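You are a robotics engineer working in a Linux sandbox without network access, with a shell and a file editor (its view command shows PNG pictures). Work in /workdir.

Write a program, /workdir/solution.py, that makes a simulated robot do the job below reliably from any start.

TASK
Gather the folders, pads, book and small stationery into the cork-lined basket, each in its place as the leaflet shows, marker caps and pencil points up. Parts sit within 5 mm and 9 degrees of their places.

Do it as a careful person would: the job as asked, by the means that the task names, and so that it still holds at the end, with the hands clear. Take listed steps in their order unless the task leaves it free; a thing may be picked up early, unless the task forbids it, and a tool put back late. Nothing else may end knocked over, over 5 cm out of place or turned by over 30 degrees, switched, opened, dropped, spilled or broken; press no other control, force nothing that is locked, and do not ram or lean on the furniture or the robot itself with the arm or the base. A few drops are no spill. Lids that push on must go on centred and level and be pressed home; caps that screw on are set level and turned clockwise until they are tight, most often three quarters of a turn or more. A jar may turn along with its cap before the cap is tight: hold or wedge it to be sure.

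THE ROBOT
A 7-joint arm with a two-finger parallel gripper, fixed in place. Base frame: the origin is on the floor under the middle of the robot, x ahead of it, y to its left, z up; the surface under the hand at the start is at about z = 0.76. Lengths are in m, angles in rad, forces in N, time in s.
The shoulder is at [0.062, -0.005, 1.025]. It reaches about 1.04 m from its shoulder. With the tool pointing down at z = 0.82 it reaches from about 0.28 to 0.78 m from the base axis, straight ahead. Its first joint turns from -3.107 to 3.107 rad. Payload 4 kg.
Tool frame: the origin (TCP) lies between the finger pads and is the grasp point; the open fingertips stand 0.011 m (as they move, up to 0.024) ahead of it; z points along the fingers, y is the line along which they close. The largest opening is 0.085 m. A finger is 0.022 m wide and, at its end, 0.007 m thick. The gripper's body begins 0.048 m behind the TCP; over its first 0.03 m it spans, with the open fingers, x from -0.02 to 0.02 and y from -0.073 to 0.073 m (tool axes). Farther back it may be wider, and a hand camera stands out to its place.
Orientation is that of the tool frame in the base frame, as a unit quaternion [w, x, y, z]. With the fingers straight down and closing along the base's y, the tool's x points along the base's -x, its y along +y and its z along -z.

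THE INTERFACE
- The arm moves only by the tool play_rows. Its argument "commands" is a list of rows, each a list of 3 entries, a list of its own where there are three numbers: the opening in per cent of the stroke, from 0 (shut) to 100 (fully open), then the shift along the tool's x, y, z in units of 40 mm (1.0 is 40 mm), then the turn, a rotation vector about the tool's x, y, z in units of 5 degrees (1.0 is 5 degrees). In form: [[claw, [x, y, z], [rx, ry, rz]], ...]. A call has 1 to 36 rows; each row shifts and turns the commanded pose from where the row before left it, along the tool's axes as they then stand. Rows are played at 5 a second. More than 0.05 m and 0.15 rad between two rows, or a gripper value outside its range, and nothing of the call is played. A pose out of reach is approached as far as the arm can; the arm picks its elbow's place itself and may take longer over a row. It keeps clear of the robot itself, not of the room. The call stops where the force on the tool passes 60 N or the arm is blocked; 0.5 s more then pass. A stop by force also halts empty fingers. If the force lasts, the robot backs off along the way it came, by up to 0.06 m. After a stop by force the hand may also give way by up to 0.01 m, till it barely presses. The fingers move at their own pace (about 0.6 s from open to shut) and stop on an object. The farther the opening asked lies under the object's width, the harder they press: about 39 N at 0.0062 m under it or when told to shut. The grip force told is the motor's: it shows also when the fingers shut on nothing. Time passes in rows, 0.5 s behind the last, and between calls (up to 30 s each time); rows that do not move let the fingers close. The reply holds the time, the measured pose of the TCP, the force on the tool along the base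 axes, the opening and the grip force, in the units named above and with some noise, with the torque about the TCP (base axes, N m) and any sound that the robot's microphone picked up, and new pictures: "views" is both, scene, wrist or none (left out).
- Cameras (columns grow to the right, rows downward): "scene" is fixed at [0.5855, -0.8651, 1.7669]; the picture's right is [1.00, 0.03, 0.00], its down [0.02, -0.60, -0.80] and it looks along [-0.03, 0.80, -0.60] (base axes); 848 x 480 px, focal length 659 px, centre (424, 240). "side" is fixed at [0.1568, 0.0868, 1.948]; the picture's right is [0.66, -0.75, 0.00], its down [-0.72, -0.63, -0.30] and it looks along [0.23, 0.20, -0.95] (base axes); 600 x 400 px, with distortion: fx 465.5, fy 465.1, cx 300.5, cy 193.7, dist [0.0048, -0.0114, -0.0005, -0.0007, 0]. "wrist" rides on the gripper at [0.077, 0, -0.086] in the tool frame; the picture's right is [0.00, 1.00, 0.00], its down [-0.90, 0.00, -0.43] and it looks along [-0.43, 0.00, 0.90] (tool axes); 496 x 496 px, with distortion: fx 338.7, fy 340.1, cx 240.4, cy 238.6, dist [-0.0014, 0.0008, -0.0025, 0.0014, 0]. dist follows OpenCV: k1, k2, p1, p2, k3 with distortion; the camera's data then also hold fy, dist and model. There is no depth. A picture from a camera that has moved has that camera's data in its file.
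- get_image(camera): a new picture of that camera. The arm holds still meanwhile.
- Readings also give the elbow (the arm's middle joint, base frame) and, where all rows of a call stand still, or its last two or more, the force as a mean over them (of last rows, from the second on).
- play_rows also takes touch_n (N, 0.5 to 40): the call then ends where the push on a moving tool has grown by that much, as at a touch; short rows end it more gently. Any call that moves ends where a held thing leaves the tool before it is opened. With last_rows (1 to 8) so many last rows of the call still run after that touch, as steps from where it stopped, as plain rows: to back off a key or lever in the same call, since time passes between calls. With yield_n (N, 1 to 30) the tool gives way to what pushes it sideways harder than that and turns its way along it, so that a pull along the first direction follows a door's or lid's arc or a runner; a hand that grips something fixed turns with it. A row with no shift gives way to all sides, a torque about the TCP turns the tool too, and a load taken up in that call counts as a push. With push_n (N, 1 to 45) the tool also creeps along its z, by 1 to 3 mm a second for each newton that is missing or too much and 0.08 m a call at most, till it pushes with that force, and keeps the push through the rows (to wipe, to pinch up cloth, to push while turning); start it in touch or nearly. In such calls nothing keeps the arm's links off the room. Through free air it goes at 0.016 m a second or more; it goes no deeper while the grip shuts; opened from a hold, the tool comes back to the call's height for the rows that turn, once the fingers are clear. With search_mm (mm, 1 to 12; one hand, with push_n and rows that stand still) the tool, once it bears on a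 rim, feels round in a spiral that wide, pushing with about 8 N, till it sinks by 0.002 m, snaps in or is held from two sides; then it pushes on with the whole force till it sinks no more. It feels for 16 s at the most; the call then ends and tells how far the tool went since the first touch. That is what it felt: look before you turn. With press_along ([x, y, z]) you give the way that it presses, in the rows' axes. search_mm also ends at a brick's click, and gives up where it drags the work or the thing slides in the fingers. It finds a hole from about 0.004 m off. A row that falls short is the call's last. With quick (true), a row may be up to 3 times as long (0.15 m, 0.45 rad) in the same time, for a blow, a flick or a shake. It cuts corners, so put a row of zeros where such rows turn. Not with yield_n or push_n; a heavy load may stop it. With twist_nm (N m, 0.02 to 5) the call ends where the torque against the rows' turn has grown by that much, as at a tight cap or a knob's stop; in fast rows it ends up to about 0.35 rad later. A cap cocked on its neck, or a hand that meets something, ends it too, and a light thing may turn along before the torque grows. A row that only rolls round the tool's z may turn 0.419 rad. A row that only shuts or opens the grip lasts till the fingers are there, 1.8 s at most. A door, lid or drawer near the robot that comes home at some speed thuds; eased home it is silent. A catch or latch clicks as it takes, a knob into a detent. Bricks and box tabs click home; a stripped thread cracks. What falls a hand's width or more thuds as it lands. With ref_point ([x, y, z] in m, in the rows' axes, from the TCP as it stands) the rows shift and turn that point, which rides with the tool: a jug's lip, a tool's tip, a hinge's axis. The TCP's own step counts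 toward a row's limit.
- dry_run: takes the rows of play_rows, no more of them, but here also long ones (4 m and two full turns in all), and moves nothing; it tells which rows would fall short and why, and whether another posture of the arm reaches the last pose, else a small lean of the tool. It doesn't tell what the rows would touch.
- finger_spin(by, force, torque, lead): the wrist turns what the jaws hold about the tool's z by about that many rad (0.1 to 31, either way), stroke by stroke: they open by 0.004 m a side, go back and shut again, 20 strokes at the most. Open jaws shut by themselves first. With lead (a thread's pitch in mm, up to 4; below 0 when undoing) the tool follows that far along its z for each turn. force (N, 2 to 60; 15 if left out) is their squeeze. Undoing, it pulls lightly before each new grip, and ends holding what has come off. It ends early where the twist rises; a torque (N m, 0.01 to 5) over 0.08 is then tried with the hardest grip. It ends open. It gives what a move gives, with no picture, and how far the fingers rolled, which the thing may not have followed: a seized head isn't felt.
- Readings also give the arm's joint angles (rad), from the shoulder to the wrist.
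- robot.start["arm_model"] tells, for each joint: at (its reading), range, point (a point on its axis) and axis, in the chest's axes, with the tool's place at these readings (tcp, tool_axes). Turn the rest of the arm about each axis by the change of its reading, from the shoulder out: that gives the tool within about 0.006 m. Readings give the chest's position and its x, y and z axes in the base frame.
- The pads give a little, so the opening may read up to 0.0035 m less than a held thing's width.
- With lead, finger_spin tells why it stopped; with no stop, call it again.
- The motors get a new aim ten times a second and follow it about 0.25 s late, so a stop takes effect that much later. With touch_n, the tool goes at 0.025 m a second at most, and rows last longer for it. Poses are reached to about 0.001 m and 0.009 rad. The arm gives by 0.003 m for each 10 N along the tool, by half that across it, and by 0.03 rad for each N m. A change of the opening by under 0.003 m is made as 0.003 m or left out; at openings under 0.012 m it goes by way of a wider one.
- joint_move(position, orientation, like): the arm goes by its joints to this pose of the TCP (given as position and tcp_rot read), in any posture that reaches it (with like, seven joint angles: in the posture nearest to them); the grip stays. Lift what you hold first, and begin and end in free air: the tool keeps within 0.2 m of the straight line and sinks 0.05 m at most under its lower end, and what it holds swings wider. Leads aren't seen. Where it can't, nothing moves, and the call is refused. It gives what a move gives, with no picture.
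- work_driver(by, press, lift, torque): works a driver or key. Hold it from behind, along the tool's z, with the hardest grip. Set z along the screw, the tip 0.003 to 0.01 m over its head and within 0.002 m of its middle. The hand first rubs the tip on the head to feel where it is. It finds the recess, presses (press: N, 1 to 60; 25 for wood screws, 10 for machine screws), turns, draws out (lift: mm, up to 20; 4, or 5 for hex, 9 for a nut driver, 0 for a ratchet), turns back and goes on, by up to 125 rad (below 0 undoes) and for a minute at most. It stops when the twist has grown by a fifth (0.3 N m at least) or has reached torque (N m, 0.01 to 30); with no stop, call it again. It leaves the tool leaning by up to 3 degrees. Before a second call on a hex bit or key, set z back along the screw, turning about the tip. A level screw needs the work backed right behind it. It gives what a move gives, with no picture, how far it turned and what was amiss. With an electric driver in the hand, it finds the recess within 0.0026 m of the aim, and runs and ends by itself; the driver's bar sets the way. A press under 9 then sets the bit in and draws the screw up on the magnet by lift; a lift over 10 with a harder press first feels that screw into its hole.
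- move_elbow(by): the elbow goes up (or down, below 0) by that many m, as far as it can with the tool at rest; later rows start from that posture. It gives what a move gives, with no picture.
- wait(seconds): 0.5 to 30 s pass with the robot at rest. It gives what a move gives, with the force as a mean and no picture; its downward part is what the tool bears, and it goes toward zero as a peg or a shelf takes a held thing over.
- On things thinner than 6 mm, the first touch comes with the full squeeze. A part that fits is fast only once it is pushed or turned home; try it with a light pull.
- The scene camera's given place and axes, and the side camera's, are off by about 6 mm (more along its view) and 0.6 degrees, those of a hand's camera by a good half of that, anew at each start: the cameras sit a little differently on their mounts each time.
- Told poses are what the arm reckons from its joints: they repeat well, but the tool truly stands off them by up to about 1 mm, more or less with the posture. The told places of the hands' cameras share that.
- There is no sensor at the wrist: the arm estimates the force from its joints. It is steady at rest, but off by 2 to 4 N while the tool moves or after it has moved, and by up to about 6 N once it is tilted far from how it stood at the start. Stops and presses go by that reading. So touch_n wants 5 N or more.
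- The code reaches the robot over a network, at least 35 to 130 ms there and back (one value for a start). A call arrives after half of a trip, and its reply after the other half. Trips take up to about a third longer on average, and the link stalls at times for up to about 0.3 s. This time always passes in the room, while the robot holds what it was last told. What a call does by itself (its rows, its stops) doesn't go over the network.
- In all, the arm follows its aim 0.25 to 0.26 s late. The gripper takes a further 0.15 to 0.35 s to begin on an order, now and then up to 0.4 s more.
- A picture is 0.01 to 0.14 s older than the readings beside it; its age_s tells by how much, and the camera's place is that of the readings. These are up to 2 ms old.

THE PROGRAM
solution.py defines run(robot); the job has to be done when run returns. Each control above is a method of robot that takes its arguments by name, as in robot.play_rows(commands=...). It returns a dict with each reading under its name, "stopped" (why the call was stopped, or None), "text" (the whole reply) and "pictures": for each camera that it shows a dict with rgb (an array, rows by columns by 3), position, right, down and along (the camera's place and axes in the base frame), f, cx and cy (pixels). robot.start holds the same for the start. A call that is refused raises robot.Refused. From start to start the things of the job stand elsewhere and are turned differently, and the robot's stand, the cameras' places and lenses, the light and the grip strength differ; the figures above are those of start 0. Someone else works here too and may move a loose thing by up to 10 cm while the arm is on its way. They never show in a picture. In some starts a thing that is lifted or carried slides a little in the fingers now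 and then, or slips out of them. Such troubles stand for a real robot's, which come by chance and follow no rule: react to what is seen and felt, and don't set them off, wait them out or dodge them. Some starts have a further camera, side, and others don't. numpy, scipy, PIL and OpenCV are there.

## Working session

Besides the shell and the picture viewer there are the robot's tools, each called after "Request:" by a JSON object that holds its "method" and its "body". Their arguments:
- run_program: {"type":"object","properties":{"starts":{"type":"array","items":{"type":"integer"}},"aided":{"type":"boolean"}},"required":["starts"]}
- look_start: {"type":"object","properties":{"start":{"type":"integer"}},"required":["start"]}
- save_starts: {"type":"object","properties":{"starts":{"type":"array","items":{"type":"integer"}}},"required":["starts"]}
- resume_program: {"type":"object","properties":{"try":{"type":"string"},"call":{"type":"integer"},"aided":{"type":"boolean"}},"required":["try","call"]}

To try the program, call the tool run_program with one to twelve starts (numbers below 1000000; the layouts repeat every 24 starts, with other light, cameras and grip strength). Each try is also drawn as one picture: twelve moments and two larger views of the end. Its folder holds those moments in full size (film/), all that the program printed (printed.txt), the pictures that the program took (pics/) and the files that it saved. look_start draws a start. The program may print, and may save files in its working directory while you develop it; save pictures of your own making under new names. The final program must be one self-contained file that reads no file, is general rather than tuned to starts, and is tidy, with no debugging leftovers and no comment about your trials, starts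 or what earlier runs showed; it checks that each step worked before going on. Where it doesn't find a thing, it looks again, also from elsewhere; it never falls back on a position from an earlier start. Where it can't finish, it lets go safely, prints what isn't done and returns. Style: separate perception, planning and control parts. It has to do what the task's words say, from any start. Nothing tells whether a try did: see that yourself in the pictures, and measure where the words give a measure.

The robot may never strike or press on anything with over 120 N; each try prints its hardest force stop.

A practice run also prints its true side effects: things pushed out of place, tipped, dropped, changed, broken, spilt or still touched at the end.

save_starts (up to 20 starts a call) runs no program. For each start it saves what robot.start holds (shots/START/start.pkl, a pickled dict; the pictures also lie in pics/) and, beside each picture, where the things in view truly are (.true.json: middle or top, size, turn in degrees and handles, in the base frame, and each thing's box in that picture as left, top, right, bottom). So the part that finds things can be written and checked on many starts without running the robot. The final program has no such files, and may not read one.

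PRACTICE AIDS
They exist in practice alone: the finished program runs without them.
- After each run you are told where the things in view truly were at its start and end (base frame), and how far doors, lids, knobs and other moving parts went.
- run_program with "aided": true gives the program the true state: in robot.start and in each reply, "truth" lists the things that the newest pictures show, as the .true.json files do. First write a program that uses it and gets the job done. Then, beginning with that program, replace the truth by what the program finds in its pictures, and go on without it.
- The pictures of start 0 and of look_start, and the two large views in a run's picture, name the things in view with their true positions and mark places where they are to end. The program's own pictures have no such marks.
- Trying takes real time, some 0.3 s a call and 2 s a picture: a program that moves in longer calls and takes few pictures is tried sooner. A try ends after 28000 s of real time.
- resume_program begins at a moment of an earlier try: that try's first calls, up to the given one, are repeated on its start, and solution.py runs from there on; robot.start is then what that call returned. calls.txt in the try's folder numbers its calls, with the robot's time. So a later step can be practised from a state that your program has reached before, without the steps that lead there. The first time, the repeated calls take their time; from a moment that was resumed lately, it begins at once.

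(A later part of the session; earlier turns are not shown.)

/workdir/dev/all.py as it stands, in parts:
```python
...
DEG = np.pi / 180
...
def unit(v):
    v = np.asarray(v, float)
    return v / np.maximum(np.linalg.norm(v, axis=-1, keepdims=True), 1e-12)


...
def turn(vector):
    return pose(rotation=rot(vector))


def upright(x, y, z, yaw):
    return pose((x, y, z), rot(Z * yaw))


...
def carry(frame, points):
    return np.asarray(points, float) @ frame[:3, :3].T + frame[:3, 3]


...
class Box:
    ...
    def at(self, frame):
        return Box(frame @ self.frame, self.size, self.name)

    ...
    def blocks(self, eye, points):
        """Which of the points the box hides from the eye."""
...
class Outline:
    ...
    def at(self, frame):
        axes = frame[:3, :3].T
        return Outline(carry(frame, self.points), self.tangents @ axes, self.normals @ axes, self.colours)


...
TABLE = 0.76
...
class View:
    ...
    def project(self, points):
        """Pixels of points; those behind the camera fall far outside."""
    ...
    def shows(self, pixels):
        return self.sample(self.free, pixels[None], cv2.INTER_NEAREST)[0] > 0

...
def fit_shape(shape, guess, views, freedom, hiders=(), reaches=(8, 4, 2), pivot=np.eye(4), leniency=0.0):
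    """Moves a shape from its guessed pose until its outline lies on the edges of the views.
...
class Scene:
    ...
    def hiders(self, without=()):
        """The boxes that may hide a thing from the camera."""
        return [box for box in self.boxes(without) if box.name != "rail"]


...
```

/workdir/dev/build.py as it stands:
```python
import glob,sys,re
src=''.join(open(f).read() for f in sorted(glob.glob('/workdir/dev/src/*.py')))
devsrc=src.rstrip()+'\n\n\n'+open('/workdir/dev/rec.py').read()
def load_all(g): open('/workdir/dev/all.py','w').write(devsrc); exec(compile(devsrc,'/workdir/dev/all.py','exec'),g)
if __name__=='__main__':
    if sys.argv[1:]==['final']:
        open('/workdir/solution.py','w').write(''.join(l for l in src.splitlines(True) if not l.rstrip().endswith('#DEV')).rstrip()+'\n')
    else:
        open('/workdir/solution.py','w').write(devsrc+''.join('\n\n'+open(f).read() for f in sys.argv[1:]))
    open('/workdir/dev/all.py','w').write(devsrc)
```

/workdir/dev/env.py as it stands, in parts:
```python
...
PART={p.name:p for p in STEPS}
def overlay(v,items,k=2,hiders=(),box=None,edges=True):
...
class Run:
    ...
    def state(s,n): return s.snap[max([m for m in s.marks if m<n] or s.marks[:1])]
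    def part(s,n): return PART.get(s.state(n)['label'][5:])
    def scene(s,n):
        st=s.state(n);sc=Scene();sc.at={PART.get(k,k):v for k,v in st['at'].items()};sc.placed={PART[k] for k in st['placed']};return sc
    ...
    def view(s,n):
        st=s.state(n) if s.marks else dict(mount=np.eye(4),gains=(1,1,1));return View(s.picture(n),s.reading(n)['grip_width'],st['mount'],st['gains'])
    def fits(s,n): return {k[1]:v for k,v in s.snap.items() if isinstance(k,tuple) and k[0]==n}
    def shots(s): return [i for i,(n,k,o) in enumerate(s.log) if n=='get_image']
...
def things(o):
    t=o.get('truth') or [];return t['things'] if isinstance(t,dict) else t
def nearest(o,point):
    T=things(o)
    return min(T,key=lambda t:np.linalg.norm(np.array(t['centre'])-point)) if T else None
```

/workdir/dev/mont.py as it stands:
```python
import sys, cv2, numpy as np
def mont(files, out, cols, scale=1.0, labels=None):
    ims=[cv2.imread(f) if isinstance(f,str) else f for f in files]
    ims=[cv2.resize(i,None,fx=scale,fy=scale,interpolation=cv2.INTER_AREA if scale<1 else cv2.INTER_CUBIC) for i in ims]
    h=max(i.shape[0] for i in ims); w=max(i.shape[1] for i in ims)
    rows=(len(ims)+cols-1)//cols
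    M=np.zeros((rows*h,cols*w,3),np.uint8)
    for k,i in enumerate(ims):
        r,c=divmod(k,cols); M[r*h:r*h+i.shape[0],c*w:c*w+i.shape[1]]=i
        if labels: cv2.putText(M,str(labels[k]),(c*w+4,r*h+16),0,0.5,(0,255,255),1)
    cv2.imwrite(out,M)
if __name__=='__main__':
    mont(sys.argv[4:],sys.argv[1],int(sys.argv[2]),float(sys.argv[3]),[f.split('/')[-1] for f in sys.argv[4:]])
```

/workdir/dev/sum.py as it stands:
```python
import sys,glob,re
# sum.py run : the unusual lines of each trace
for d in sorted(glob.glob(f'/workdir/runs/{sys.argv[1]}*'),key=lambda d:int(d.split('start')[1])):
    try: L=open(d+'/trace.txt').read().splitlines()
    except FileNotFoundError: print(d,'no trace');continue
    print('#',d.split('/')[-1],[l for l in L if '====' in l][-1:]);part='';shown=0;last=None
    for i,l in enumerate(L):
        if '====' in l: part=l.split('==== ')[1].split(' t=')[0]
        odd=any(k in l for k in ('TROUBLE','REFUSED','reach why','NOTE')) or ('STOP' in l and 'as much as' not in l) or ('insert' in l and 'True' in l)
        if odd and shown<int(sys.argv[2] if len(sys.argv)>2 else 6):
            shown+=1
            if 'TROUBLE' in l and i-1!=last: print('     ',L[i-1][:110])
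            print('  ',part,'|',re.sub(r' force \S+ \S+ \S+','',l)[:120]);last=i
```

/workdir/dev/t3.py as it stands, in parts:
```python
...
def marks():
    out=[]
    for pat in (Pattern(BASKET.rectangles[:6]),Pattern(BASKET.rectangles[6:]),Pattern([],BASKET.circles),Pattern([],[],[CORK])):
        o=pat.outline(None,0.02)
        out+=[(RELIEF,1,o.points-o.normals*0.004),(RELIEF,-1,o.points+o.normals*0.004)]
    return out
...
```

View /workdir/dev/a.png

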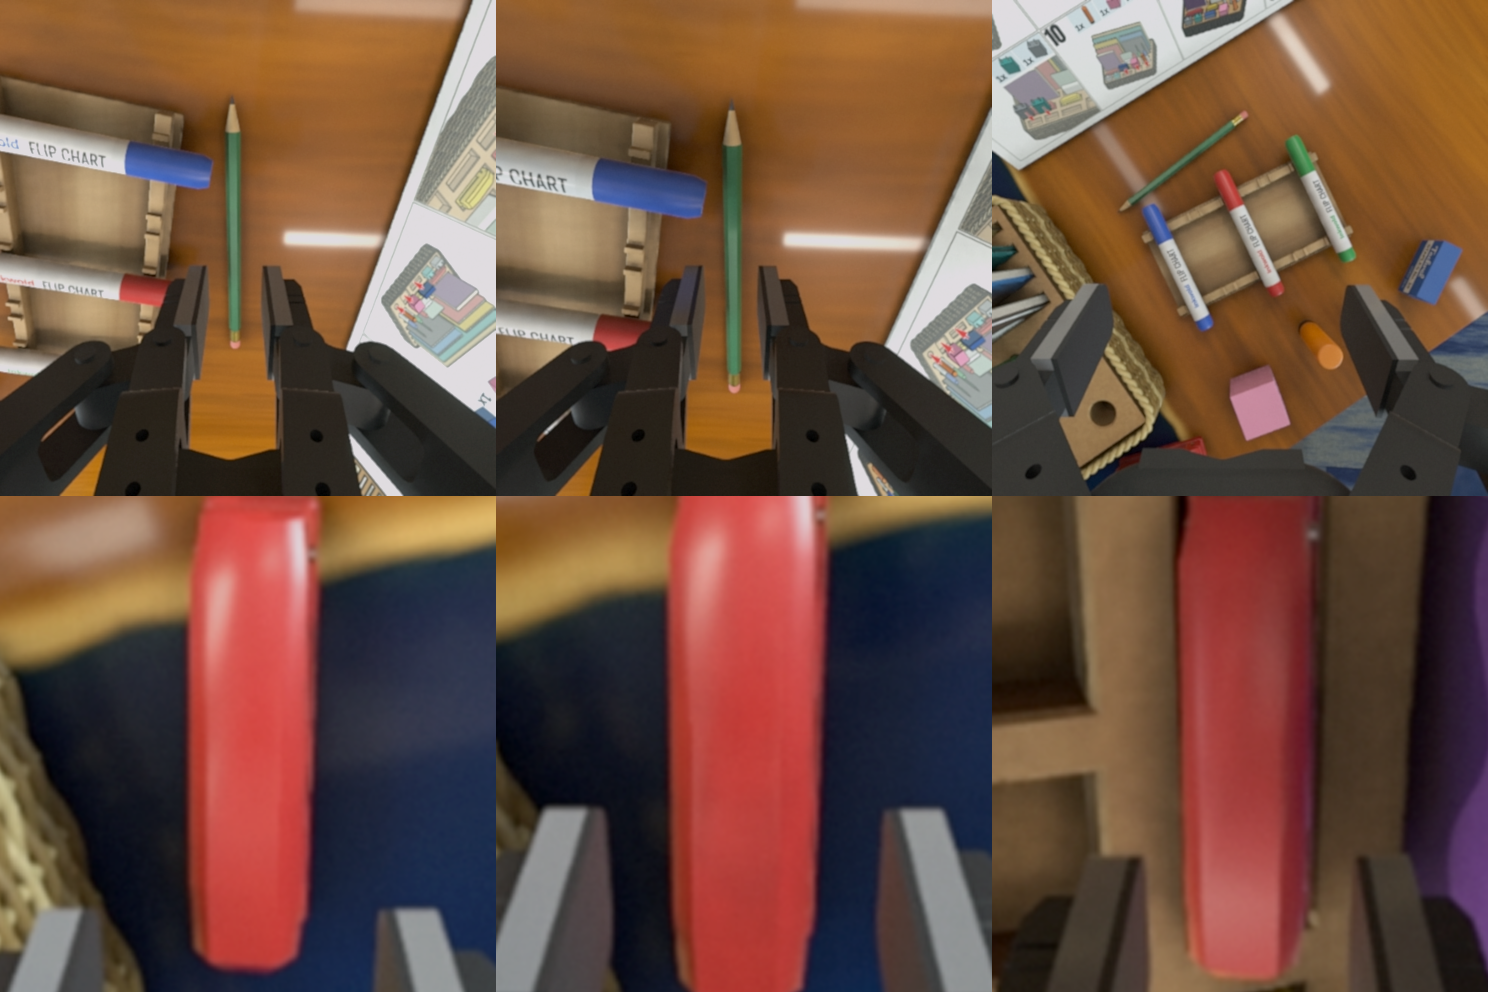

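```bash
cd /workdir/dev; sed -i 's/^    R=Run(d.split(.\/.)\[-1\]);/    R=Run(d.split("\/")[-1])\n    if not R.marks: continue\n    /' final.py; cat final.py; python3 - <<'E'
from env import *
R=Run('012_start32')
for n in range(323,328):
    print(n,R.log[n][1] if n in(325,326) else '',R.log[n][2].get('text','')[:500],[(t['centre'],t['yaw']) for t in things(R.log[n][2]) if t['name']=='pencil'])
E
sed -n '/==== yellow stapler/,/==== red stapler/p' ../runs/012_start32/trace.txt | cut -c1-170; sed -n '/^def stapler/,/^$/p' src/c2_things.py; cat src/c2_things.py | sed -n 1,160p
```

```text
from env import *
# final.py runs: end truth against the seats (basket pose from the program's last estimate), from rec (aided)
for d in sorted(sum([glob.glob(f'/workdir/runs/{a}*') for a in sys.argv[1:]],[]),key=lambda d:int(d.split('start')[1])):
    R=Run(d.split("/")[-1])
    if not R.marks: continue
    n=len(R.log)-1;sc=R.scene(n+1);B=sc.at['basket'];out=[];seen={}
    for c,k,o in R.log[::-1]:
        for p in sc.placed:
            if p in seen: continue
            g=carry(B@p.seat,Z*p.size[2]/2);ts=[t for t in things(o) if np.linalg.norm(np.array(t['centre'])-g)<.018 and abs(t['size'][0]-p.size[0])<.004 or abs(max(t['size'])-p.size[2])<.003 and p.kind=='pen' and np.linalg.norm(np.array(t['centre'])-g)<.018]
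            if ts: seen[p]=(B[:3,:3].T@(ts[0]['centre']-g)*1000,ts[0].get('tilt'))
    for p in STEPS:
        if p in seen:
            e,t=seen[p]
            if p.name=='grey charger': e[2]-=9.5
            if np.linalg.norm(e)>3.2 or t>1: out.append('%s (%.0f %.0f %.0f) t%d'%(p.name,*e,t))
        elif p in sc.placed and p.name not in('teal charger','glue stick','pink cube','staple box'): out.append(p.name+' ???')
    print(d.split('/')[-1],len(sc.placed),'; '.join(out))
323  time: 802.6
position: [0.7357, 0.1963, 0.821]
tcp_rot: [0.033, 0.366, 0.93, -0.015]
wrist_force: [1.4, 1.3, 1.8]
moment: [0.02, 0.09, 0.08]
grip_width: 0.0211
grip_force: 0.0
joint angles: [0.304, 1.161, -0.021, 0.614, 0.086, 1.337, 2.059]
elbow: [0.43, 0.1102, 1.1931]
joints allow a turn about the tool's z of: [5.411, -1.047]
chest position: [-0.0, 0.0001, 1.0248]
chest axes: [[1.0, 0.0, 0.0], [0.0, 1.0, 0.0], [0.0, 0.0, 1.0]] [([0.546, 0.294, 0.86], -17.0), ([0.753, 0.18, 0.764], 138.0)]
324  time: 805.8
position: [0.7377, 0.1942, 0.786]
tcp_rot: [0.032, 0.366, 0.93, -0.015]
wrist_force: [0.1, -0.6, 2.2]
moment: [0.34, -0.03, 0.15]
grip_width: 0.0211
grip_force: 0.1
joint angles: [0.3, 1.199, -0.023, 0.639, 0.091, 1.274, 2.058]
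elbow: [0.4359, 0.1111, 1.178]
joints allow a turn about the tool's z of: [5.411, -1.047]
chest position: [-0.0, 0.0001, 1.0248]
chest axes: [[1.0, 0.0, 0.0], [0.0, 1.0, 0.0], [0.0, 0.0, 1.0]] [([0.546, 0.294, 0.86], -17.0), ([0.753, 0.18, 0.764], 138.0)]
325 {'commands': [[0.0, [0.0, 0.0, 0.0], [0.0, 0.0, 0.0]], [0.0, [0.0, 0.0, 0.0], [0.0, 0.0, 0.0]]]} time: 807.4
position: [0.7385, 0.1939, 0.791]
tcp_rot: [0.034, 0.366, 0.93, -0.014]
wrist_force: [-1.4, -1.1, 5.5]
mean force: [-0.85, -0.89, 4.36]
moment: [0.24, -0.06, 0.11]
grip_width: 0.0
grip_force: 29.1
joint angles: [0.298, 1.194, -0.023, 0.635, 0.089, 1.279, 2.059]
elbow: [0.435, 0.11, 1.1801]
joints allow a turn about the tool's z of: [5.411, -1.047]
chest position: [-0.0002, 0.0, 1.0248]
chest axes: [[1.0, 0.0, 0.0002], [0.0, 1.0, 0.0001], [-0.0002, -0.0001, 1.0]] [([0.546, 0.294, 0.86], -17.0), ([0.757, 0.184, 0.764], 48.0)]
326 {'commands': [[25.087924970691677, [0.0, 0.0, 0.0], [0.0, 0.0, 0.0]], [25.087924970691677, [0.0, 0.0, 0.0], [0.0, 0.0, 0.0]]]} time: 809.2
position: [0.7382, 0.1939, 0.7911]
tcp_rot: [0.032, 0.367, 0.93, -0.016]
wrist_force: [0.7, 0.2, 1.3]
mean force: [0.32, 0.33, 1.29]
moment: [0.12, -0.1, -0.02]
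grip_width: 0.0208
grip_force: 0.0
joint angles: [0.298, 1.197, -0.023, 0.628, 0.089, 1.288, 2.061]
elbow: [0.436, 0.1101, 1.179]
joints allow a turn about the tool's z of: [5.411, -1.047]
chest position: [-0.0, 0.0001, 1.0248]
chest axes: [[1.0, 0.0, 0.0], [0.0, 1.0, 0.0], [0.0, 0.0, 1.0]] [([0.546, 0.294, 0.86], -17.0), ([0.76, 0.188, 0.764], 48.0)]
327  time: 812.5
position: [0.7342, 0.1981, 0.8618]
tcp_rot: [0.032, 0.367, 0.93, -0.016]
wrist_force: [0.0, -0.4, -0.1]
moment: [0.23, -0.09, 0.03]
grip_width: 0.0208
grip_force: 0.1
joint angles: [0.305, 1.131, -0.03, 0.548, 0.093, 1.433, 2.063]
elbow: [0.425, 0.109, 1.2039]
joints allow a turn about the tool's z of: [5.411, -1.047]
chest position: [-0.0, 0.0001, 1.0248]
chest axes: [[1.0, 0.0, 0.0], [0.0, 1.0, 0.0], [0.0, 0.0, 1.0]] [([0.546, 0.294, 0.86], -17.0), ([0.759, 0.187, 0.764], 48.0)]
 425 ==== yellow stapler t=1055 wall 1017 cpu 87
 425 plan cost 3.5 final True short 2.6 lean 6.0
 431 track sup 0.83 n 72 d 3.6 -0.4 0.0 r -0.0 0.0 179.9
 432 plan cost 3.5 final True short 2.6 lean 6.0
 434 track sup 0.83 n 71 d 0.4 -0.3 0.2 r -0.0 0.0 0.3
 436 near sup 0.76 n 89 d -1.1 0.2 -0.0 r -0.0 0.0 -0.2
 439 grip width 22.0 want 22.0
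 443 basket sup 0.73 n 267 d -0.2 -0.3 0.0 r -0.0 0.0 0.0
 445 basket sup 0.84 n 252 d 0.1 -0.5 -0.0 r 0.0 0.0 -0.1
 447 insert aside -0.0 0.0 0.0 sunk 6.4 of 6.6 stopped False
 450 seated sup 0.84 n 40 part yellow stapler lean -1.0 -0.1 -0.0
 450 ==== red stapler t=1109 wall 1066 cpu 94
def stapler(colour, length, u, width):
    end = length / 2
    profile = [(-end, 11, 0), (-end, 11, 4), (end - 3, 11, 0), (end - 3, 11, 4), (1 - end, 8.2, 19.5),
               (-0.69 * end, 10.9, 22.5), (0.22 * end, 7.5, 28.5), (0.81 * end, 6.1, 29.8), (end - 0.5, 6.9, 24),
               (end - 7.3, 11, 23.5), (end, 6.2, 14.6)]
    shape = Shape(Piece(colour, [(x, side * y, z) for x, y, z in profile for side in (-1, 1)]))
    return Part(f"{colour} stapler", (length, 22, 29), shape, (u, -50.6, width, 26.3), 9.5, "small")

# ======================================================================================
# The things of the job
# ======================================================================================

TABLE = 0.76
CORK_TOP = TABLE + 0.0565
CORK = np.array([0, 0, 332.1, 241.6]) * MM


@dataclass(eq=False)
class Part:
    """A thing that goes into the basket.

    Its frame has the origin under its foot, x along its width, y away from its front and z up, as it stands
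    in the basket. The basket's frame lies in the middle of the cork's top: x to the right, y to the back.
    """

    name: str
    size: np.ndarray
    shape: Shape
    mouth: np.ndarray  # middle, then width and breadth, or diameter
    depth: float
    kind: str
    home: np.ndarray = None  # where it stands in the rack or lies on the pen rest
    turns: int = 1  # in how many turns about z it looks the same
    bodies: list = field(default_factory=list)

    def __post_init__(self):
        self.size, self.mouth, self.depth = np.array(self.size) * MM, np.array(self.mouth) * MM, self.depth * MM
        self.bodies = self.bodies or [Box(pose(Z * self.size[2] / 2), self.size)]
        for body in self.bodies:
            body.name = self.name

    @property
    def seat(self):
        return pose((*self.mouth[:2], -self.depth))

    @property
    def middle(self):
        return Z * self.size[2] / 2

    @property
    def holder(self):
        return {"flat": "rack", "pack": "rack", "pen": "pen rest"}.get(self.kind)


def in_rack(x, y, lean=0.0):
    return pose(np.array([x, y, 5]) * MM, rot(X * -lean * DEG))


def on_rest(place, length, height):
    """Pens lie side by side along the rest's y, pointing along its x."""
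    return pose(np.array([-length / 2, place, height]) * MM, rot(Y * 90 * DEG))


def folder(name, colour, v, y):
    shape = Shape(block(colour, 305, 6, (0, 225)))
    return Part(name, (305, 6, 225), shape, (0, v, 311.5, 9), 48.5, "flat", in_rack(0, y, 2))


def pad(name, colour, size, mouth, home, depth=48.5):
    width, thickness, height = size
    top = block("white", width, thickness, (height - 0.2, height))
    cover = block(colour, width, (-thickness / 2 - 0.1, -thickness / 2), (0, height - 0.1))
    return Part(name, size, Shape(top, cover), mouth, depth, "flat", in_rack(*home))


def marker(colour, u, place):
    shape = Shape(rod(colour, (0, 12), (2.5, 15), (12, 16.2)), rod("white", (12, 16.2), (96.3, 16.2)),
                  rod(colour, (96.3, 16.4), (130, 16.4), (134, 15), (136, 12)))
    return Part(f"{colour} marker", (16, 16, 136), shape, (u, -45.8, 18.9), 38.5, "pen", on_rest(place, 136, 23), 0)


def pencil(name, u, place):
    shape = Shape(rod("eraser", (0, 5), (1, 6), (5, 6)), rod("glossy green", (18.3, 7), (156.5, 7)),
                  rod("wood", (156.5, 6.6), (170, 1.6)))
    return Part(name, (7.4, 7.4, 175), shape, (u, -7.8, 10.9), 43.5, "pen", on_rest(place, 175, 19), 0)


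def stapler(colour, length, u, width):
    end = length / 2
    profile = [(-end, 11, 0), (-end, 11, 4), (end - 3, 11, 0), (end - 3, 11, 4), (1 - end, 8.2, 19.5),
               (-0.69 * end, 10.9, 22.5), (0.22 * end, 7.5, 28.5), (0.81 * end, 6.1, 29.8), (end - 0.5, 6.9, 24),
               (end - 7.3, 11, 23.5), (end, 6.2, 14.6)]
    shape = Shape(Piece(colour, [(x, side * y, z) for x, y, z in profile for side in (-1, 1)]))
    return Part(f"{colour} stapler", (length, 22, 29), shape, (u, -50.6, width, 26.3), 9.5, "small")


def charger(colour, u):
    shape = Shape(block(colour, 37.8, 23.6, (0, 42.5), bevel=1.7))
    bodies = [Box.spanning((-0.019, 0.019), (-0.012, 0.012), (0, 0.042)),
              Box.spanning((-0.012, 0.012), (-0.002, 0.002), (0.042, 0.061))]
    return Part(f"{colour} charger", (38, 24, 42), shape, (u, -94.7, 42.1, 28.1), 14.5, "small", turns=2, bodies=bodies)


def battery_pack():
    shape = Shape(block("card", 75, (7.5, 8.3), (0, 110), bevel=0.3))
    bodies = [Box.spanning((-0.0375, 0.0375), (0.0075, 0.0085), (0, 0.11)),
              Box.spanning((-0.031, 0.031), (-0.0085, 0.0075), (0, 0.055))]
    return Part("battery pack", (75, 17, 110), shape, (12.1, -6.8, 79.8, 20.7), 28.5, "pack", in_rack(-90, -130),
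                bodies=bodies)


def glue_stick():
    shape = Shape(rod("black", (0, 20.6), (11.4, 20.6)), rod("orange", (11.4, 21.3), (84.5, 21.3), (85.5, 19.3)))
    return Part("glue stick", (21, 21, 85.5), shape, (135.1, -91.8, 23.8), 28.5, "small", turns=0)


STEPS = [  # in the leaflet's order
    folder("manila folder", "manila", 103.2, -4),
    folder("payroll folder", "teal", 78.2, 38),
    pad("blue steno pad", "sky", (146, 8, 214), (80, 52.2, 151.6, 11.5), (-80, -87.5)),
    pad("yellow steno pad", "yellow", (146, 8, 214), (-80, 52.2, 151.6, 11.5), (80, -46)),
    pad("black notebook", "black", (142, 8, 195), (80, 25.2, 147.7, 11.6), (-80, -46)),
    pad("red notebook", "red", (142, 8, 195), (-80, 25.2, 147.7, 11.6), (79.3, -88.3)),
    battery_pack(),
    pad("book", "purple", (110, 16, 175), (-97.9, -6.8, 115.7, 19.7), (59.5, -129.7), 43.5),
    pencil("left pencil", 98.1, 40),
    pencil("right pencil", 138.1, -40),
    marker("red", 68.1, 0),
    marker("green", 105.1, -80),
    marker("blue", 142.1, 80),
    stapler("yellow", 66, -7.8, 71.2),
    stapler("red", 92, -107.7, 97.3),
    charger("teal", -79.8),
    charger("grey", -134.8),
    glue_stick(),
    Part("pink cube", (45, 45, 41.6), Shape(block("pink", 45, 45, (0, 41.6))), (66.1, -88.7, 49, 49), 14.5, "small", turns=4),
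    Part("staple box", (60, 20, 38), Shape(block("blue", 60, 20, (0, 38))), (-11.8, -94.6, 64.2, 24), 14.5, "small",
         turns=2),
]


def pockets(parts, borders=()):
    return Pattern(*([part.mouth for part in parts if len(part.mouth) == n] for n in (4, 3)), borders)


BASKET = pockets(STEPS, [CORK])
RACKED = [part for part in STEPS if part.kind in ("flat", "pack")]
PENS = [part for part in STEPS if part.kind == "pen"]
LEAFLET_LEAN = turn(X * -30 * DEG)
LEAFLET = Assembly([(Shape(block("paper", 420, (0, 1), (0, 300))), LEAFLET_LEAN)])


def solid(name, x, y, z):
    return Box.spanning(*np.array([x, y, z]) * MM, name)


FIXTURES = {
    "basket": [solid("cork", (-178, 178), (-133, 133), (-56, 0))]
    + [solid("rim", (-181, 181), (side * 123, side * 136), (-56, 4)) for side in (-1, 1)]
    + [solid("rim", (side * 168, side * 181), (-136, 136), (-56, 4)) for side in (-1, 1)],
    "rack": [solid("rack", (-168, 168), (-157, 67), (0, 35))],
    "pen rest": [solid("pen rest", (-46, 46), (-102, 102), (0, 6))]
    + [solid("rail", (side * 36, side * 45), (-102, 102), (0, 24)) for side in (-1, 1)],
    "leaflet": [solid("leaflet", (-215, 215), (-5, 10), (0, 305)).at(LEAFLET_LEAN),
                solid("leaflet", (-215, 215), (150, 260), (0, 250))],
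}
```

```bash
cd /workdir/dev; python3 final.py 012 | tail -2; python3 - <<'E'
from env import *
R=Run('012_start32')
for n in range(301,312):
    o=R.log[n][2];print(n,R.log[n][0],o.get('time'),o.get('position'),o.get('sound') or o.get('sounds'),[(t['centre'],t['yaw'],t['tilt']) for t in things(o) if t['name']=='pencil'][1:])
print(R.log[307][2]['text'])
# all slips in all runs
for d in sorted(glob.glob('/workdir/runs/0*_start*')):
    try: R=Run(os.path.basename(d))
    except Exception: continue
    last=0
    for n,(c,k,o) in enumerate(R.log):
        if isinstance(o,dict) and 'left the tool' in (o.get('stopped') or ''):
            g=max(m for m in range(n) if R.log[m][0]=='play_rows' and R.log[m][1]['commands'][0][0]==0 and R.log[m-1][2].get('grip_force',1)<1)
            print(os.path.basename(d),n,c,R.part(n).name if R.part(n) else None,'t since grip %.1f'%(o['time']-R.log[g][2]['time']),'moved',np.array(o['position'])-R.log[g][2]['position'])
E
```

```text
012_start32 19 
012_start34 20 payroll folder (4 1 -1) t0; blue steno pad (2 3 -0) t0; yellow steno pad (4 0 -0) t0; book (3 2 -1) t0; grey charger (1 1 -3) t0
301 play_rows 747.1 [0.7367, 0.0831, 0.7966] None [([0.72, 0.072, 0.78], -54.0, 90)]
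302 play_rows 749.5 [0.7375, 0.0832, 0.8265] None [([0.721, 0.072, 0.81], -54.0, 90)]
303 play_rows 753.1 [0.6865, 0.0772, 1.0297] None [([0.67, 0.066, 1.013], -54.0, 90)]
304 joint_move 756.3 [0.8378, -0.0367, 1.0224] None [([0.831, -0.049, 1.001], -72.0, 68)]
305 joint_move 759.4 [0.9087, -0.0186, 1.0675] None [([0.916, -0.031, 1.046], -75.0, 47)]
306 joint_move 762.5 [0.8252, 0.1318, 1.078] None [([0.841, 0.131, 1.056], -53.0, 30)]
307 joint_move 764.2 [0.7693, 0.1745, 1.08] None [([0.753, 0.18, 0.764], 138.0, 90)]
308 get_image None None None [([0.753, 0.18, 0.764], 138.0, 90)]
309 play_rows 765.5 [0.7693, 0.1737, 1.08] None [([0.753, 0.18, 0.764], 138.0, 90)]
310 play_rows 768.4 [0.7301, 0.1363, 1.0909] None [([0.753, 0.18, 0.764], 138.0, 90)]
311 joint_move 771.5 [0.9053, 0.0441, 1.1055] None [([0.753, 0.18, 0.764], 138.0, 90)]
time: 764.2
position: [0.7693, 0.1745, 1.08]
tcp_rot: [-0.13, 0.656, 0.41, 0.62]
wrist_force: [-1.8, 0.6, 0.9]
moment: [0.29, 0.14, -0.15]
grip_width: 0.0
grip_force: 30.9
joint angles: [-0.08, 0.67, -0.01, 1.648, 1.183, -0.904, -0.41]
elbow: [0.32, -0.0259, 1.3551]
chest position: [-0.0, 0.0001, 1.0248]
chest axes: [[1.0, 0.0, 0.0], [0.0, 1.0, 0.0], [0.0, 0.0, 1.0]]
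heard: thud, thud
stopped: the held thing left the tool; the commanded pose is now the measured one
010_start10 144 play_rows red notebook t since grip 2.0 moved [ 0.0008 -0.0001  0.0293]
010_start2 149 play_rows red notebook t since grip 27.1 moved [ 0.1262 -0.1879  0.0172]
010_start3 80 play_rows payroll folder t since grip 32.0 moved [ 0.2353 -0.3483  0.2166]
010_start5 161 play_rows yellow steno pad t since grip 1.6 moved [-0.0004 -0.0002  0.0351]
010_start8 103 play_rows yellow steno pad t since grip 1.5 moved [-0.0006  0.0007  0.0323]
011_start5 128 play_rows black notebook t since grip 1.8 moved [0.0002 0.0001 0.034 ]
012_start24 374 joint_move red marker t since grip 7.6 moved [-0.0259  0.0715  0.2326]
012_start31 160 play_rows red notebook t since grip 1.9 moved [-0.0005 -0.0002  0.0409]
012_start31 239 play_rows book t since grip 1.8 moved [-0.0005  0.      0.0355]
012_start32 307 joint_move right pencil t since grip 17.1 moved [0.0326 0.0914 0.2834]
```

```bash
cd /workdir; python3 dev/sum.py 012_start24 40 | tail -22; python3 dev/sum.py 012_start31 40 | tail -12; awk '/==== red marker/{f=1} /==== green marker/{f=0} f' runs/012_start24/trace.txt | cut -c1-150; cd dev; python3 - <<'E'
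from env import *
R=Run('012_start24')
for n in range(370,380):
    o=R.log[n][2];print(n,R.log[n][0],o.get('time'),o.get('position'),[(t['centre'],t['yaw'],t['tilt']) for t in things(o) if 'marker' in t['name']][:1])
E
```

```text
# 012_start24 [' 658 ==== end t=1579 wall 1463 cpu 72']
   manila folder |   45 insert aside 0.0 0.0 0.0 sunk 40.6 of 48.2 stopped True
   yellow steno pad |  122 NOTE nudge part yellow steno pad met False at 0.3
   yellow steno pad |  138 NOTE nudge part yellow steno pad met False at 0.4
   yellow steno pad |  154 NOTE nudge part yellow steno pad met False at 0.3
   red notebook |  227 NOTE nudge part red notebook met True at 0.5
   right pencil |  340 insert aside 0.0 -0.0 0.0 sunk -2.4 of 39.2 stopped True
   right pencil |  343 insert aside -1.0 -1.7 0.0 sunk -2.2 of 39.2 stopped True
   right pencil |  346 insert aside 1.0 1.7 0.0 sunk -2.3 of 39.2 stopped True
   right pencil |  349 insert aside 1.3 -0.7 0.0 sunk -2.6 of 39.2 stopped True
   right pencil |  352 insert aside -1.3 0.7 0.0 sunk -2.6 of 39.2 stopped True
   red marker |  374 STOP call joint_move why the held thing left the tool; the commanded pose is now the measured o
   red marker |  374 TROUBLE why it slipped from the fingers
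   red marker |  402 insert aside 0.0 0.0 0.0 sunk -5.0 of 38.2 stopped True
   review |  625 NOTE nudge part right pencil met False at -1.0
   review |  641 NOTE nudge part right pencil met True at -0.3
       194 near sup 0.32 n 108 d -0.2 0.7 0.4 r -0.0 -0.0 0.9
   battery pack |  195 TROUBLE why it is not where it was
   book |  239 STOP call play_rows why stopped in row 7: the held thing left the tool; the commanded pose is 
   book |  239 TROUBLE why it slipped from the fingers
   left pencil |  293 insert aside 0.0 -0.0 0.0 sunk 1.8 of 43.2 stopped True
   left pencil |  296 insert aside -1.0 -1.7 0.0 sunk 1.9 of 43.2 stopped True
   left pencil |  299 insert aside 1.0 1.7 0.0 sunk 1.8 of 43.2 stopped True
   left pencil |  302 insert aside 1.3 -0.8 0.0 sunk 1.7 of 43.2 stopped True
   left pencil |  305 insert aside -1.3 0.8 0.0 sunk 1.7 of 43.2 stopped True
   left pencil |  308 insert aside -2.3 -3.9 0.0 sunk 3.9 of 43.2 stopped True
   left pencil |  311 insert aside 2.3 3.9 0.0 sunk 1.8 of 43.2 stopped True
   left pencil |  312 TROUBLE why it does not go into its pocket
 358 ==== red marker t=873 wall 805 cpu 40
 358 plan cost 3.0 final True short 0.0 lean 0.0
 366 track sup 0.90 n 114 d -0.0 -2.2 -0.1 r 0.4 -0.0 0.0
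 368 near sup 0.84 n 124 d -0.0 -0.0 0.1 r 0.1 -0.0 0.0
 371 grip width 15.7 want 16.0
 374 STOP call joint_move why the held thing left the tool; the commanded pose is now the measured o force -0.6 0.8 -2.8
 374 TROUBLE why it slipped from the fingers
 375 ==== red marker t=912 wall 838 cpu 43
 383 red marker sup 0.78 n 168 d -17.2 -9.6 50.0 r -127.8 116.3 10.1
 383 plan cost 11.6 final True short 0.0 lean 0.0
 388 track sup 0.84 n 95 d 0.3 0.2 0.5 r 0.0 -0.1 0.0
 390 near sup 0.79 n 98 d -0.0 0.5 1.9 r 0.0 -0.1 0.0
 393 grip width 15.7 want 16.0
 398 basket sup 0.93 n 31 d -0.8 0.6 0.0 r 0.0 0.0 -0.1
 400 basket sup 0.88 n 181 d -1.3 0.7 0.0 r 0.0 0.0 0.1
 402 STOP call play_rows why stopped in row 8: the force on the tool changed by as much as was aske force 1.0 -0.7 0.6
 402 insert aside 0.0 0.0 0.0 sunk -5.0 of 38.2 stopped True
 405 STOP call play_rows why stopped in row 30: the force on the tool changed by as much as was ask force 0.8 -0.1 1.1
 407 insert aside 0.5 -1.9 0.0 sunk 35.0 of 38.2 stopped False
 410 seated sup 0.90 n 68 part red marker lean -2.9 1.9 -0.0
370 play_rows 903.1 [0.7121, 0.1308, 0.7999] [([0.698, 0.111, 0.783], -44.0, 90)]
371 play_rows 904.5 [0.7129, 0.131, 0.7998] [([0.698, 0.11, 0.783], -44.0, 90)]
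372 play_rows 906.6 [0.7127, 0.1307, 0.8301] [([0.698, 0.11, 0.813], -44.0, 90)]
373 play_rows 910.4 [0.6639, 0.1202, 1.0536] [([0.649, 0.099, 1.037], -44.0, 90)]
374 joint_move 912.1 [0.687, 0.2025, 1.0324] [([0.623, 0.118, 0.783], 134.0, 90)]
375 get_image None None [([0.622, 0.117, 0.782], 162.0, 98)]
376 play_rows 913.6 [0.6876, 0.199, 1.0322] [([0.621, 0.117, 0.782], 173.0, 102)]
377 play_rows 916.4 [0.6815, 0.2026, 1.0875] [([0.621, 0.117, 0.782], 173.0, 102)]
378 joint_move 918.6 [0.71, 0.2255, 1.0592] [([0.621, 0.117, 0.782], 173.0, 102)]
379 joint_move 920.7 [0.7058, 0.235, 1.0314] [([0.621, 0.117, 0.782], 173.0, 102)]
```

```bash
cd /workdir; cat dev/dist.py | head -30; python3 dev/dist.py 012 2>&1 | tail -30
```

```text
from env import *
# disturbances seen in the truth: slides in the hand, and things that moved by themselves
for d in sorted(glob.glob(f'/workdir/runs/{sys.argv[1]}*'),key=lambda d:int(d.split('start')[1])):
    R=Run(d.split('/')[-1]);print('#',d.split('/')[-1]);prev=None;rel=None;out={}
    for n,(c,k,o) in enumerate(R.log):
        if 'position' not in o or not things(o): continue
        T=toolpose(o);now=things(o);p=R.part(n+1);held=None
        if o['grip_force']>5 and o['grip_width']>.003 and p is not None:
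            ts=[t for t in now if abs(np.array(t['size'])[[0,2]]-p.size[[0,2]]).max()<.003 or p.name.endswith('charger') and t['name']=='wall charger']
            guess=carry(T,rel if rel is not None else (0,0,.02 if p.kind!='flat' else .1))
            t=min(ts,key=lambda t:np.linalg.norm(t['centre']-guess)) if ts else None
            if t is not None and np.linalg.norm(t['centre']-guess)<.11:
                held=t;r=carry(inverse(T),t['centre'])
                if rel is None: r0=r;n0=n;rl=r;z0=T[2,3]
                if np.linalg.norm(r-rl)>.0018: out.setdefault((n0,p.name),[]).append('+%d(%s,h%.0f) x%.0f z%.0f t%s'%(n-n0,c[0],(T[2,3]-z0)*1000,*((r-r0)*1000)[[0,2]],t.get('tilt')));rl=r
                rel=r
        else: rel=None
        if prev is not None:
            for t in now:
                if t is held or len(prev)!=len(now): continue
                dd=min(np.linalg.norm(np.array(t['centre'])-u['centre']) for u in prev if u['name']==t['name']) if any(u['name']==t['name'] for u in prev) else 0
                if dd>.008 and not (p is not None and abs(np.array(t['size'])[[0,2]]-p.size[[0,2]]).max()<.003 and pw>5) and [u['name'] for u in prev]==[u['name'] for u in now]: out.setdefault((n,'MOVED'),[]).append('%s %.0f'%(t['name'],dd*1000))
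        prev=now;pw=o['grip_force']
    for k,v in list(out.items())[:14]: print('  ',k,'; '.join(v[:5]))
   (358, 'red stapler') +5(p,h65) x-1 z-0 t16
# 012_start31
   (90, 'blue steno pad') +1(p,h45) x-1 z11 t0
   (284, 'left pencil') +3(j,h215) x1 z2 t52
   (450, 'yellow stapler') +3(j,h127) x-1 z4 t12
   (497, 'teal charger') +1(p,h30) x-0 z30 t0
# 012_start32
   (57, 'payroll folder') +8(p,h14) x-3 z3 t1
   (104, 'MOVED') payroll folder 8
   (119, 'MOVED') payroll folder 10
   (139, 'blue steno pad') +3(j,h175) x1 z6 t1
   (181, 'black notebook') +3(j,h174) x-1 z-0 t0
   (202, 'red notebook') +3(j,h215) x-1 z-1 t0
   (245, 'book') +1(p,h45) x-3 z12 t0; +2(p,h240) x-4 z14 t0
   (274, 'left pencil') +5(j,h287) x-0 z2 t27
   (301, 'right pencil') +5(j,h281) x-0 z1 t30
   (386, 'green marker') +10(p,h118) x-2 z0 t0
   (413, 'blue marker') +6(p,h119) x1 z1 t0
# 012_start33
Traceback (most recent call last):
  File "/workdir/dev/dist.py", line 7, in <module>
    T=toolpose(o);now=things(o);p=R.part(n+1);held=None
                                  ~~~~~~^^^^^
  File "/workdir/dev/env.py", line 42, in part
    def part(s,n): return PART.get(s.state(n)['label'][5:])
                                   ~~~~~~~^^^
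  File "/workdir/dev/env.py", line 41, in state
    def state(s,n): return s.snap[max([m for m in s.marks if m<n] or s.marks[:1])]
                                  ~~~^^^^^^^^^^^^^^^^^^^^^^^^^^^^^^^^^^^^^^^^^^^^
ValueError: max() iterable argument is empty
```

```bash
cd /workdir/dev; cat > t32.py <<'E'
from env import *
# stapler direction margins: support of the true direction minus the reversed one, per traced fit
for d in sorted(sum([glob.glob(f'/workdir/runs/{a}*') for a in sys.argv[1:]],[])):
    R=Run(os.path.basename(d))
    if not R.marks: continue
    m=R.marks[0]
    for name in('yellow stapler','red stapler'):
        p=PART[name];out=[]
        def tr(n,fr):
            t=nearest(R.log[n][2],carry(fr,p.middle));return upright(*fr[:2,3],TABLE,t['yaw']*DEG)
        def marg(views,fr,sc):
            hid=sc.hiders([p]);a,b=[fit_shape(p.shape,g,views,(0.005,0.005,0.0003,1e-4,1e-4,0.1),hid,(14,7,3,2),np.eye(4),0.3) for g in(fr,fr@turn(Z*np.pi))]
            return '%+.2f/%d'%(a.support-b.support,a.count)
        sv=[n for n in R.shots() if n<=m][-5:];sc=R.scene(m+1)
        out.append('survey '+marg([R.view(n) for n in sv],tr(m,sc.at[p]),sc))
        for n in R.shots():
            if n>m and R.part(n) is p:
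                for k,f in R.fits(n).items():
                    if k in('track','near'): out.append(k+' '+marg([R.view(n)],tr(n,f[0]),R.scene(n)))
        print(os.path.basename(d),name[:3],' '.join(out))
E
python3 t32.py 011 012
```

```text
011_start0 yel survey -0.00/64 track +0.18/71 near +0.16/89
011_start0 red survey +0.10/111 track +0.18/95 near +0.23/116
011_start1 yel survey -0.06/7 track +0.21/74 track +0.18/76 near +0.28/71 track +0.16/71 near +0.10/89
011_start1 red survey +0.06/75 track +0.12/91 near +0.13/110
011_start10 yel survey +0.07/49 track +0.18/73 near +0.22/93
011_start10 red survey +0.07/113 track +0.15/93 near +0.20/116
011_start11 yel survey +0.13/64 track +0.15/73 near -0.00/89 track +0.21/80 near +0.33/92
011_start11 red survey -0.03/79 track +0.15/95 track +0.16/96 near +0.13/115 track +0.16/92 near +0.17/111
011_start2 yel survey +0.01/66 track +0.15/75 near +0.15/96
011_start2 red survey +0.06/138 track +0.12/92 near +0.17/111
011_start3 yel survey +0.02/74 track +0.01/88 track +0.12/81 near +0.03/97
011_start3 red survey +0.08/132 track +0.10/97 near +0.22/114
011_start4 yel survey -0.01/49 track +0.19/73 near +0.23/90
011_start4 red survey +0.10/115 track +0.13/93 near +0.18/116
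011_start5 yel survey +0.06/63 track +0.13/71 near +0.18/89
011_start5 red survey +0.00/116 track +0.06/89 track +0.11/93 near +0.16/103
011_start6 yel survey +0.10/63 track +0.09/79 near +0.02/97
011_start6 red survey +0.05/148 track +0.10/91 near +0.18/110
011_start7 yel survey +0.04/72 track +0.02/77 near +0.07/91
011_start7 red survey +0.04/109 track +0.13/97 near +0.09/114
011_start8 yel survey +0.10/66 track +0.08/73 near +0.07/89
011_start8 red survey +0.11/123 track +0.23/96 near +0.18/115
011_start9 yel survey +0.05/59 track +0.16/80 near +0.14/99
011_start9 red survey +0.07/107 track +0.16/94 near +0.07/114
012_start24 yel survey +0.05/55 track +0.17/73 near +0.19/94
012_start24 red survey +0.06/77 track +0.16/93 near +0.19/116
012_start25 yel survey +0.02/61 track +0.21/81 near +0.30/71 track +0.16/78 near +0.13/96
012_start25 red survey +0.14/97 track +0.17/94 near +0.07/116
012_start26 yel survey -0.04/71 track +0.17/79 track +0.05/78 near -0.02/96
012_start26 red survey +0.07/138 track +0.13/92 near +0.05/111
012_start27 yel survey +0.02/41 track +0.30/79 near +0.40/99
012_start27 red survey +0.07/122 track +0.15/92 near +0.18/112
012_start28 yel survey +0.04/41 track +0.18/73 near +0.16/95
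012_start28 red survey +0.06/94 track +0.10/89 near +0.04/111
012_start29 yel survey +0.09/58 track +0.19/71 near +0.22/87
012_start29 red survey +0.05/116 track +0.13/88 near +0.05/110
012_start30 yel survey +0.05/52 track +0.05/74 near +0.09/95
012_start30 red survey +0.07/130 track +0.18/92 near +0.23/114
012_start31 yel survey +0.07/70 track +0.08/73 near +0.04/89
012_start31 red survey -0.01/106 track +0.13/92 track +0.18/96 near +0.16/120
012_start32 yel survey +0.03/59 track -0.08/74 track -0.02/78 near -0.06/94
012_start32 red survey +0.08/117 track +0.18/96 near +0.19/121
012_start34 yel survey +0.11/83 track +0.05/72 near +0.07/89
012_start34 red survey +0.06/159 track +0.15/95 near +0.21/118
```

```bash
cd /workdir/dev; cat > t33.py <<'E'
from env import *
ims=[]
for name in ['staple box','grey charger','teal charger']:
  for s in [24,25,26,27,28,29,30,31]:
    R=Run(f'012_start{s}');p=PART[name]
    ns=[n for n in R.shots() if R.part(n) is p and 'near' in R.fits(n)]
    n=ns[0];v=R.view(n);fr=R.fits(n)['near'][0]
    ims.append(cv2.resize(overlay(v,[],k=1,box=(carry(fr,p.middle),90)),(186,186)))
for s in [24,25,26,27,28,29,30,31]:
    R=Run(f'012_start{s}');n=R.shots()[-2];sc=R.scene(n);v=R.view(n)
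    best=min(R.shots()[-3:],key=lambda n:np.linalg.norm(R.view(n).project(carry(sc.at['basket'],(-.07,-.095,.02)))-v.centre))
    v=R.view(best);ims.append(cv2.resize(overlay(v,[],k=2,box=(carry(sc.at['basket'],(-.06,-.095,.02)),100)),(186,186),interpolation=cv2.INTER_AREA))
cv2.imwrite('a.png',np.vstack([np.hstack(ims[i:i+8]) for i in range(0,32,8)]))
E
python3 t33.py
```

```text
(no output)
```

View /workdir/dev/a.png

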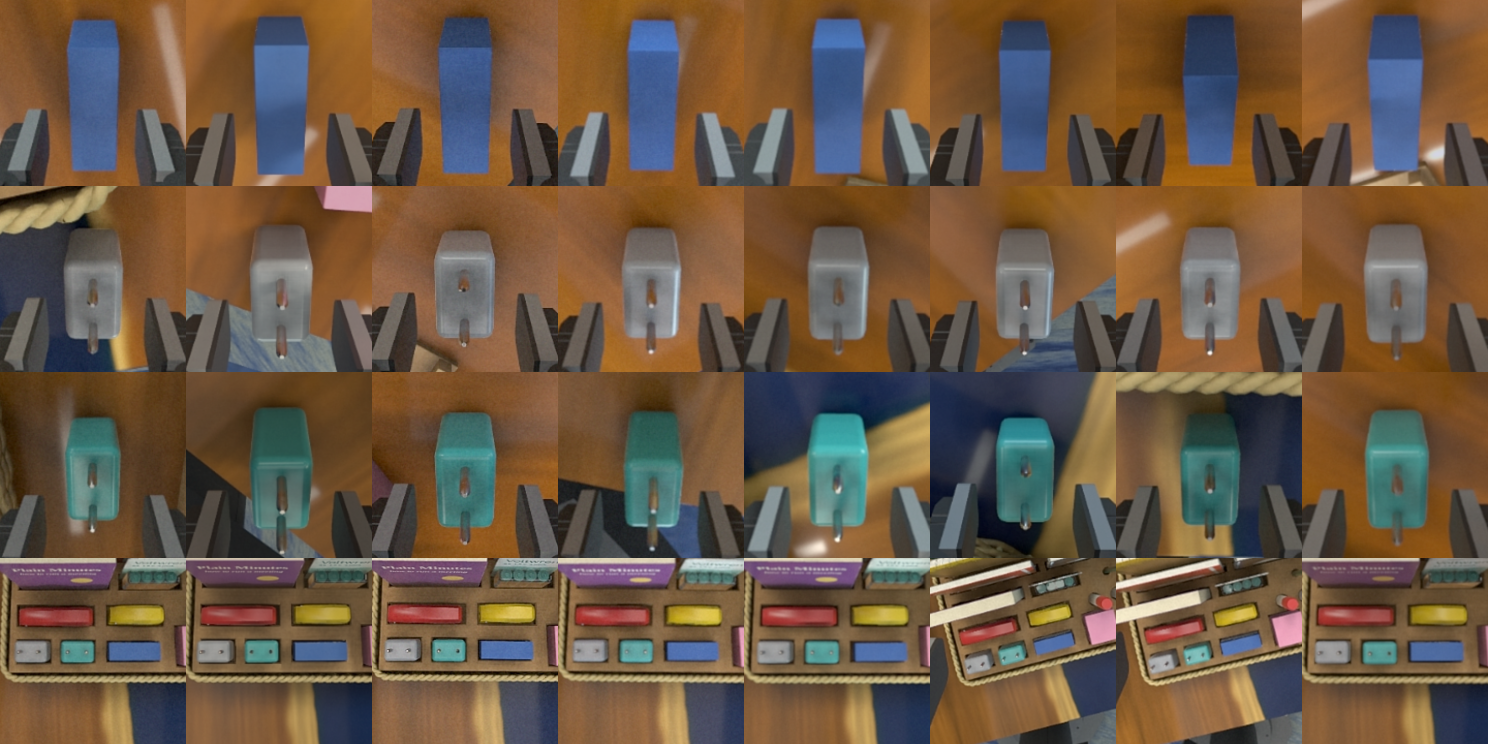

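```bash
cd /workdir/dev; cat > t34.py <<'E'
from env import *
rows=[]
for name in ['staple box','grey charger']:
  for side in (1,-1):
    ims=[]
    for r in ['011_start0','011_start1','011_start2','011_start3','011_start4','011_start5','012_start24','012_start25','012_start26','012_start27']:
        R=Run(r);p=PART[name];m=R.marks[0];fr=R.scene(m+1).at[p];c=carry(fr,p.middle);best=None
        for n in R.shots():
            if R.state(n)['label'][5:] in (name,) or (n>m and p in R.scene(n).placed): break
            o=R.log[n][2]['pictures'].get('wrist')
            if o is None: continue
            eye=np.array(o['position']);d=np.linalg.norm(eye-c);sc=side*unit(eye-c)@fr[:3,1]/d**1.5
            if unit(c-eye)@np.array(o['along'])<.85 or (best and sc<best[0]): continue
            v=R.view(n)
            if not v.shows(v.project(c[None]))[0] or any(b.blocks(v.eye,c[None])[0] for b in R.scene(n).hiders([p])): continue
            best=(sc,v,d)
        _,v,d=best;ims.append(cv2.resize(overlay(v,[],k=1,box=(c,int(16/d))),(148,148),interpolation=cv2.INTER_CUBIC))
    rows.append(np.hstack(ims))
cv2.imwrite('a.png',np.vstack(rows))
E
python3 t34.py
```

```text
(no output)
```

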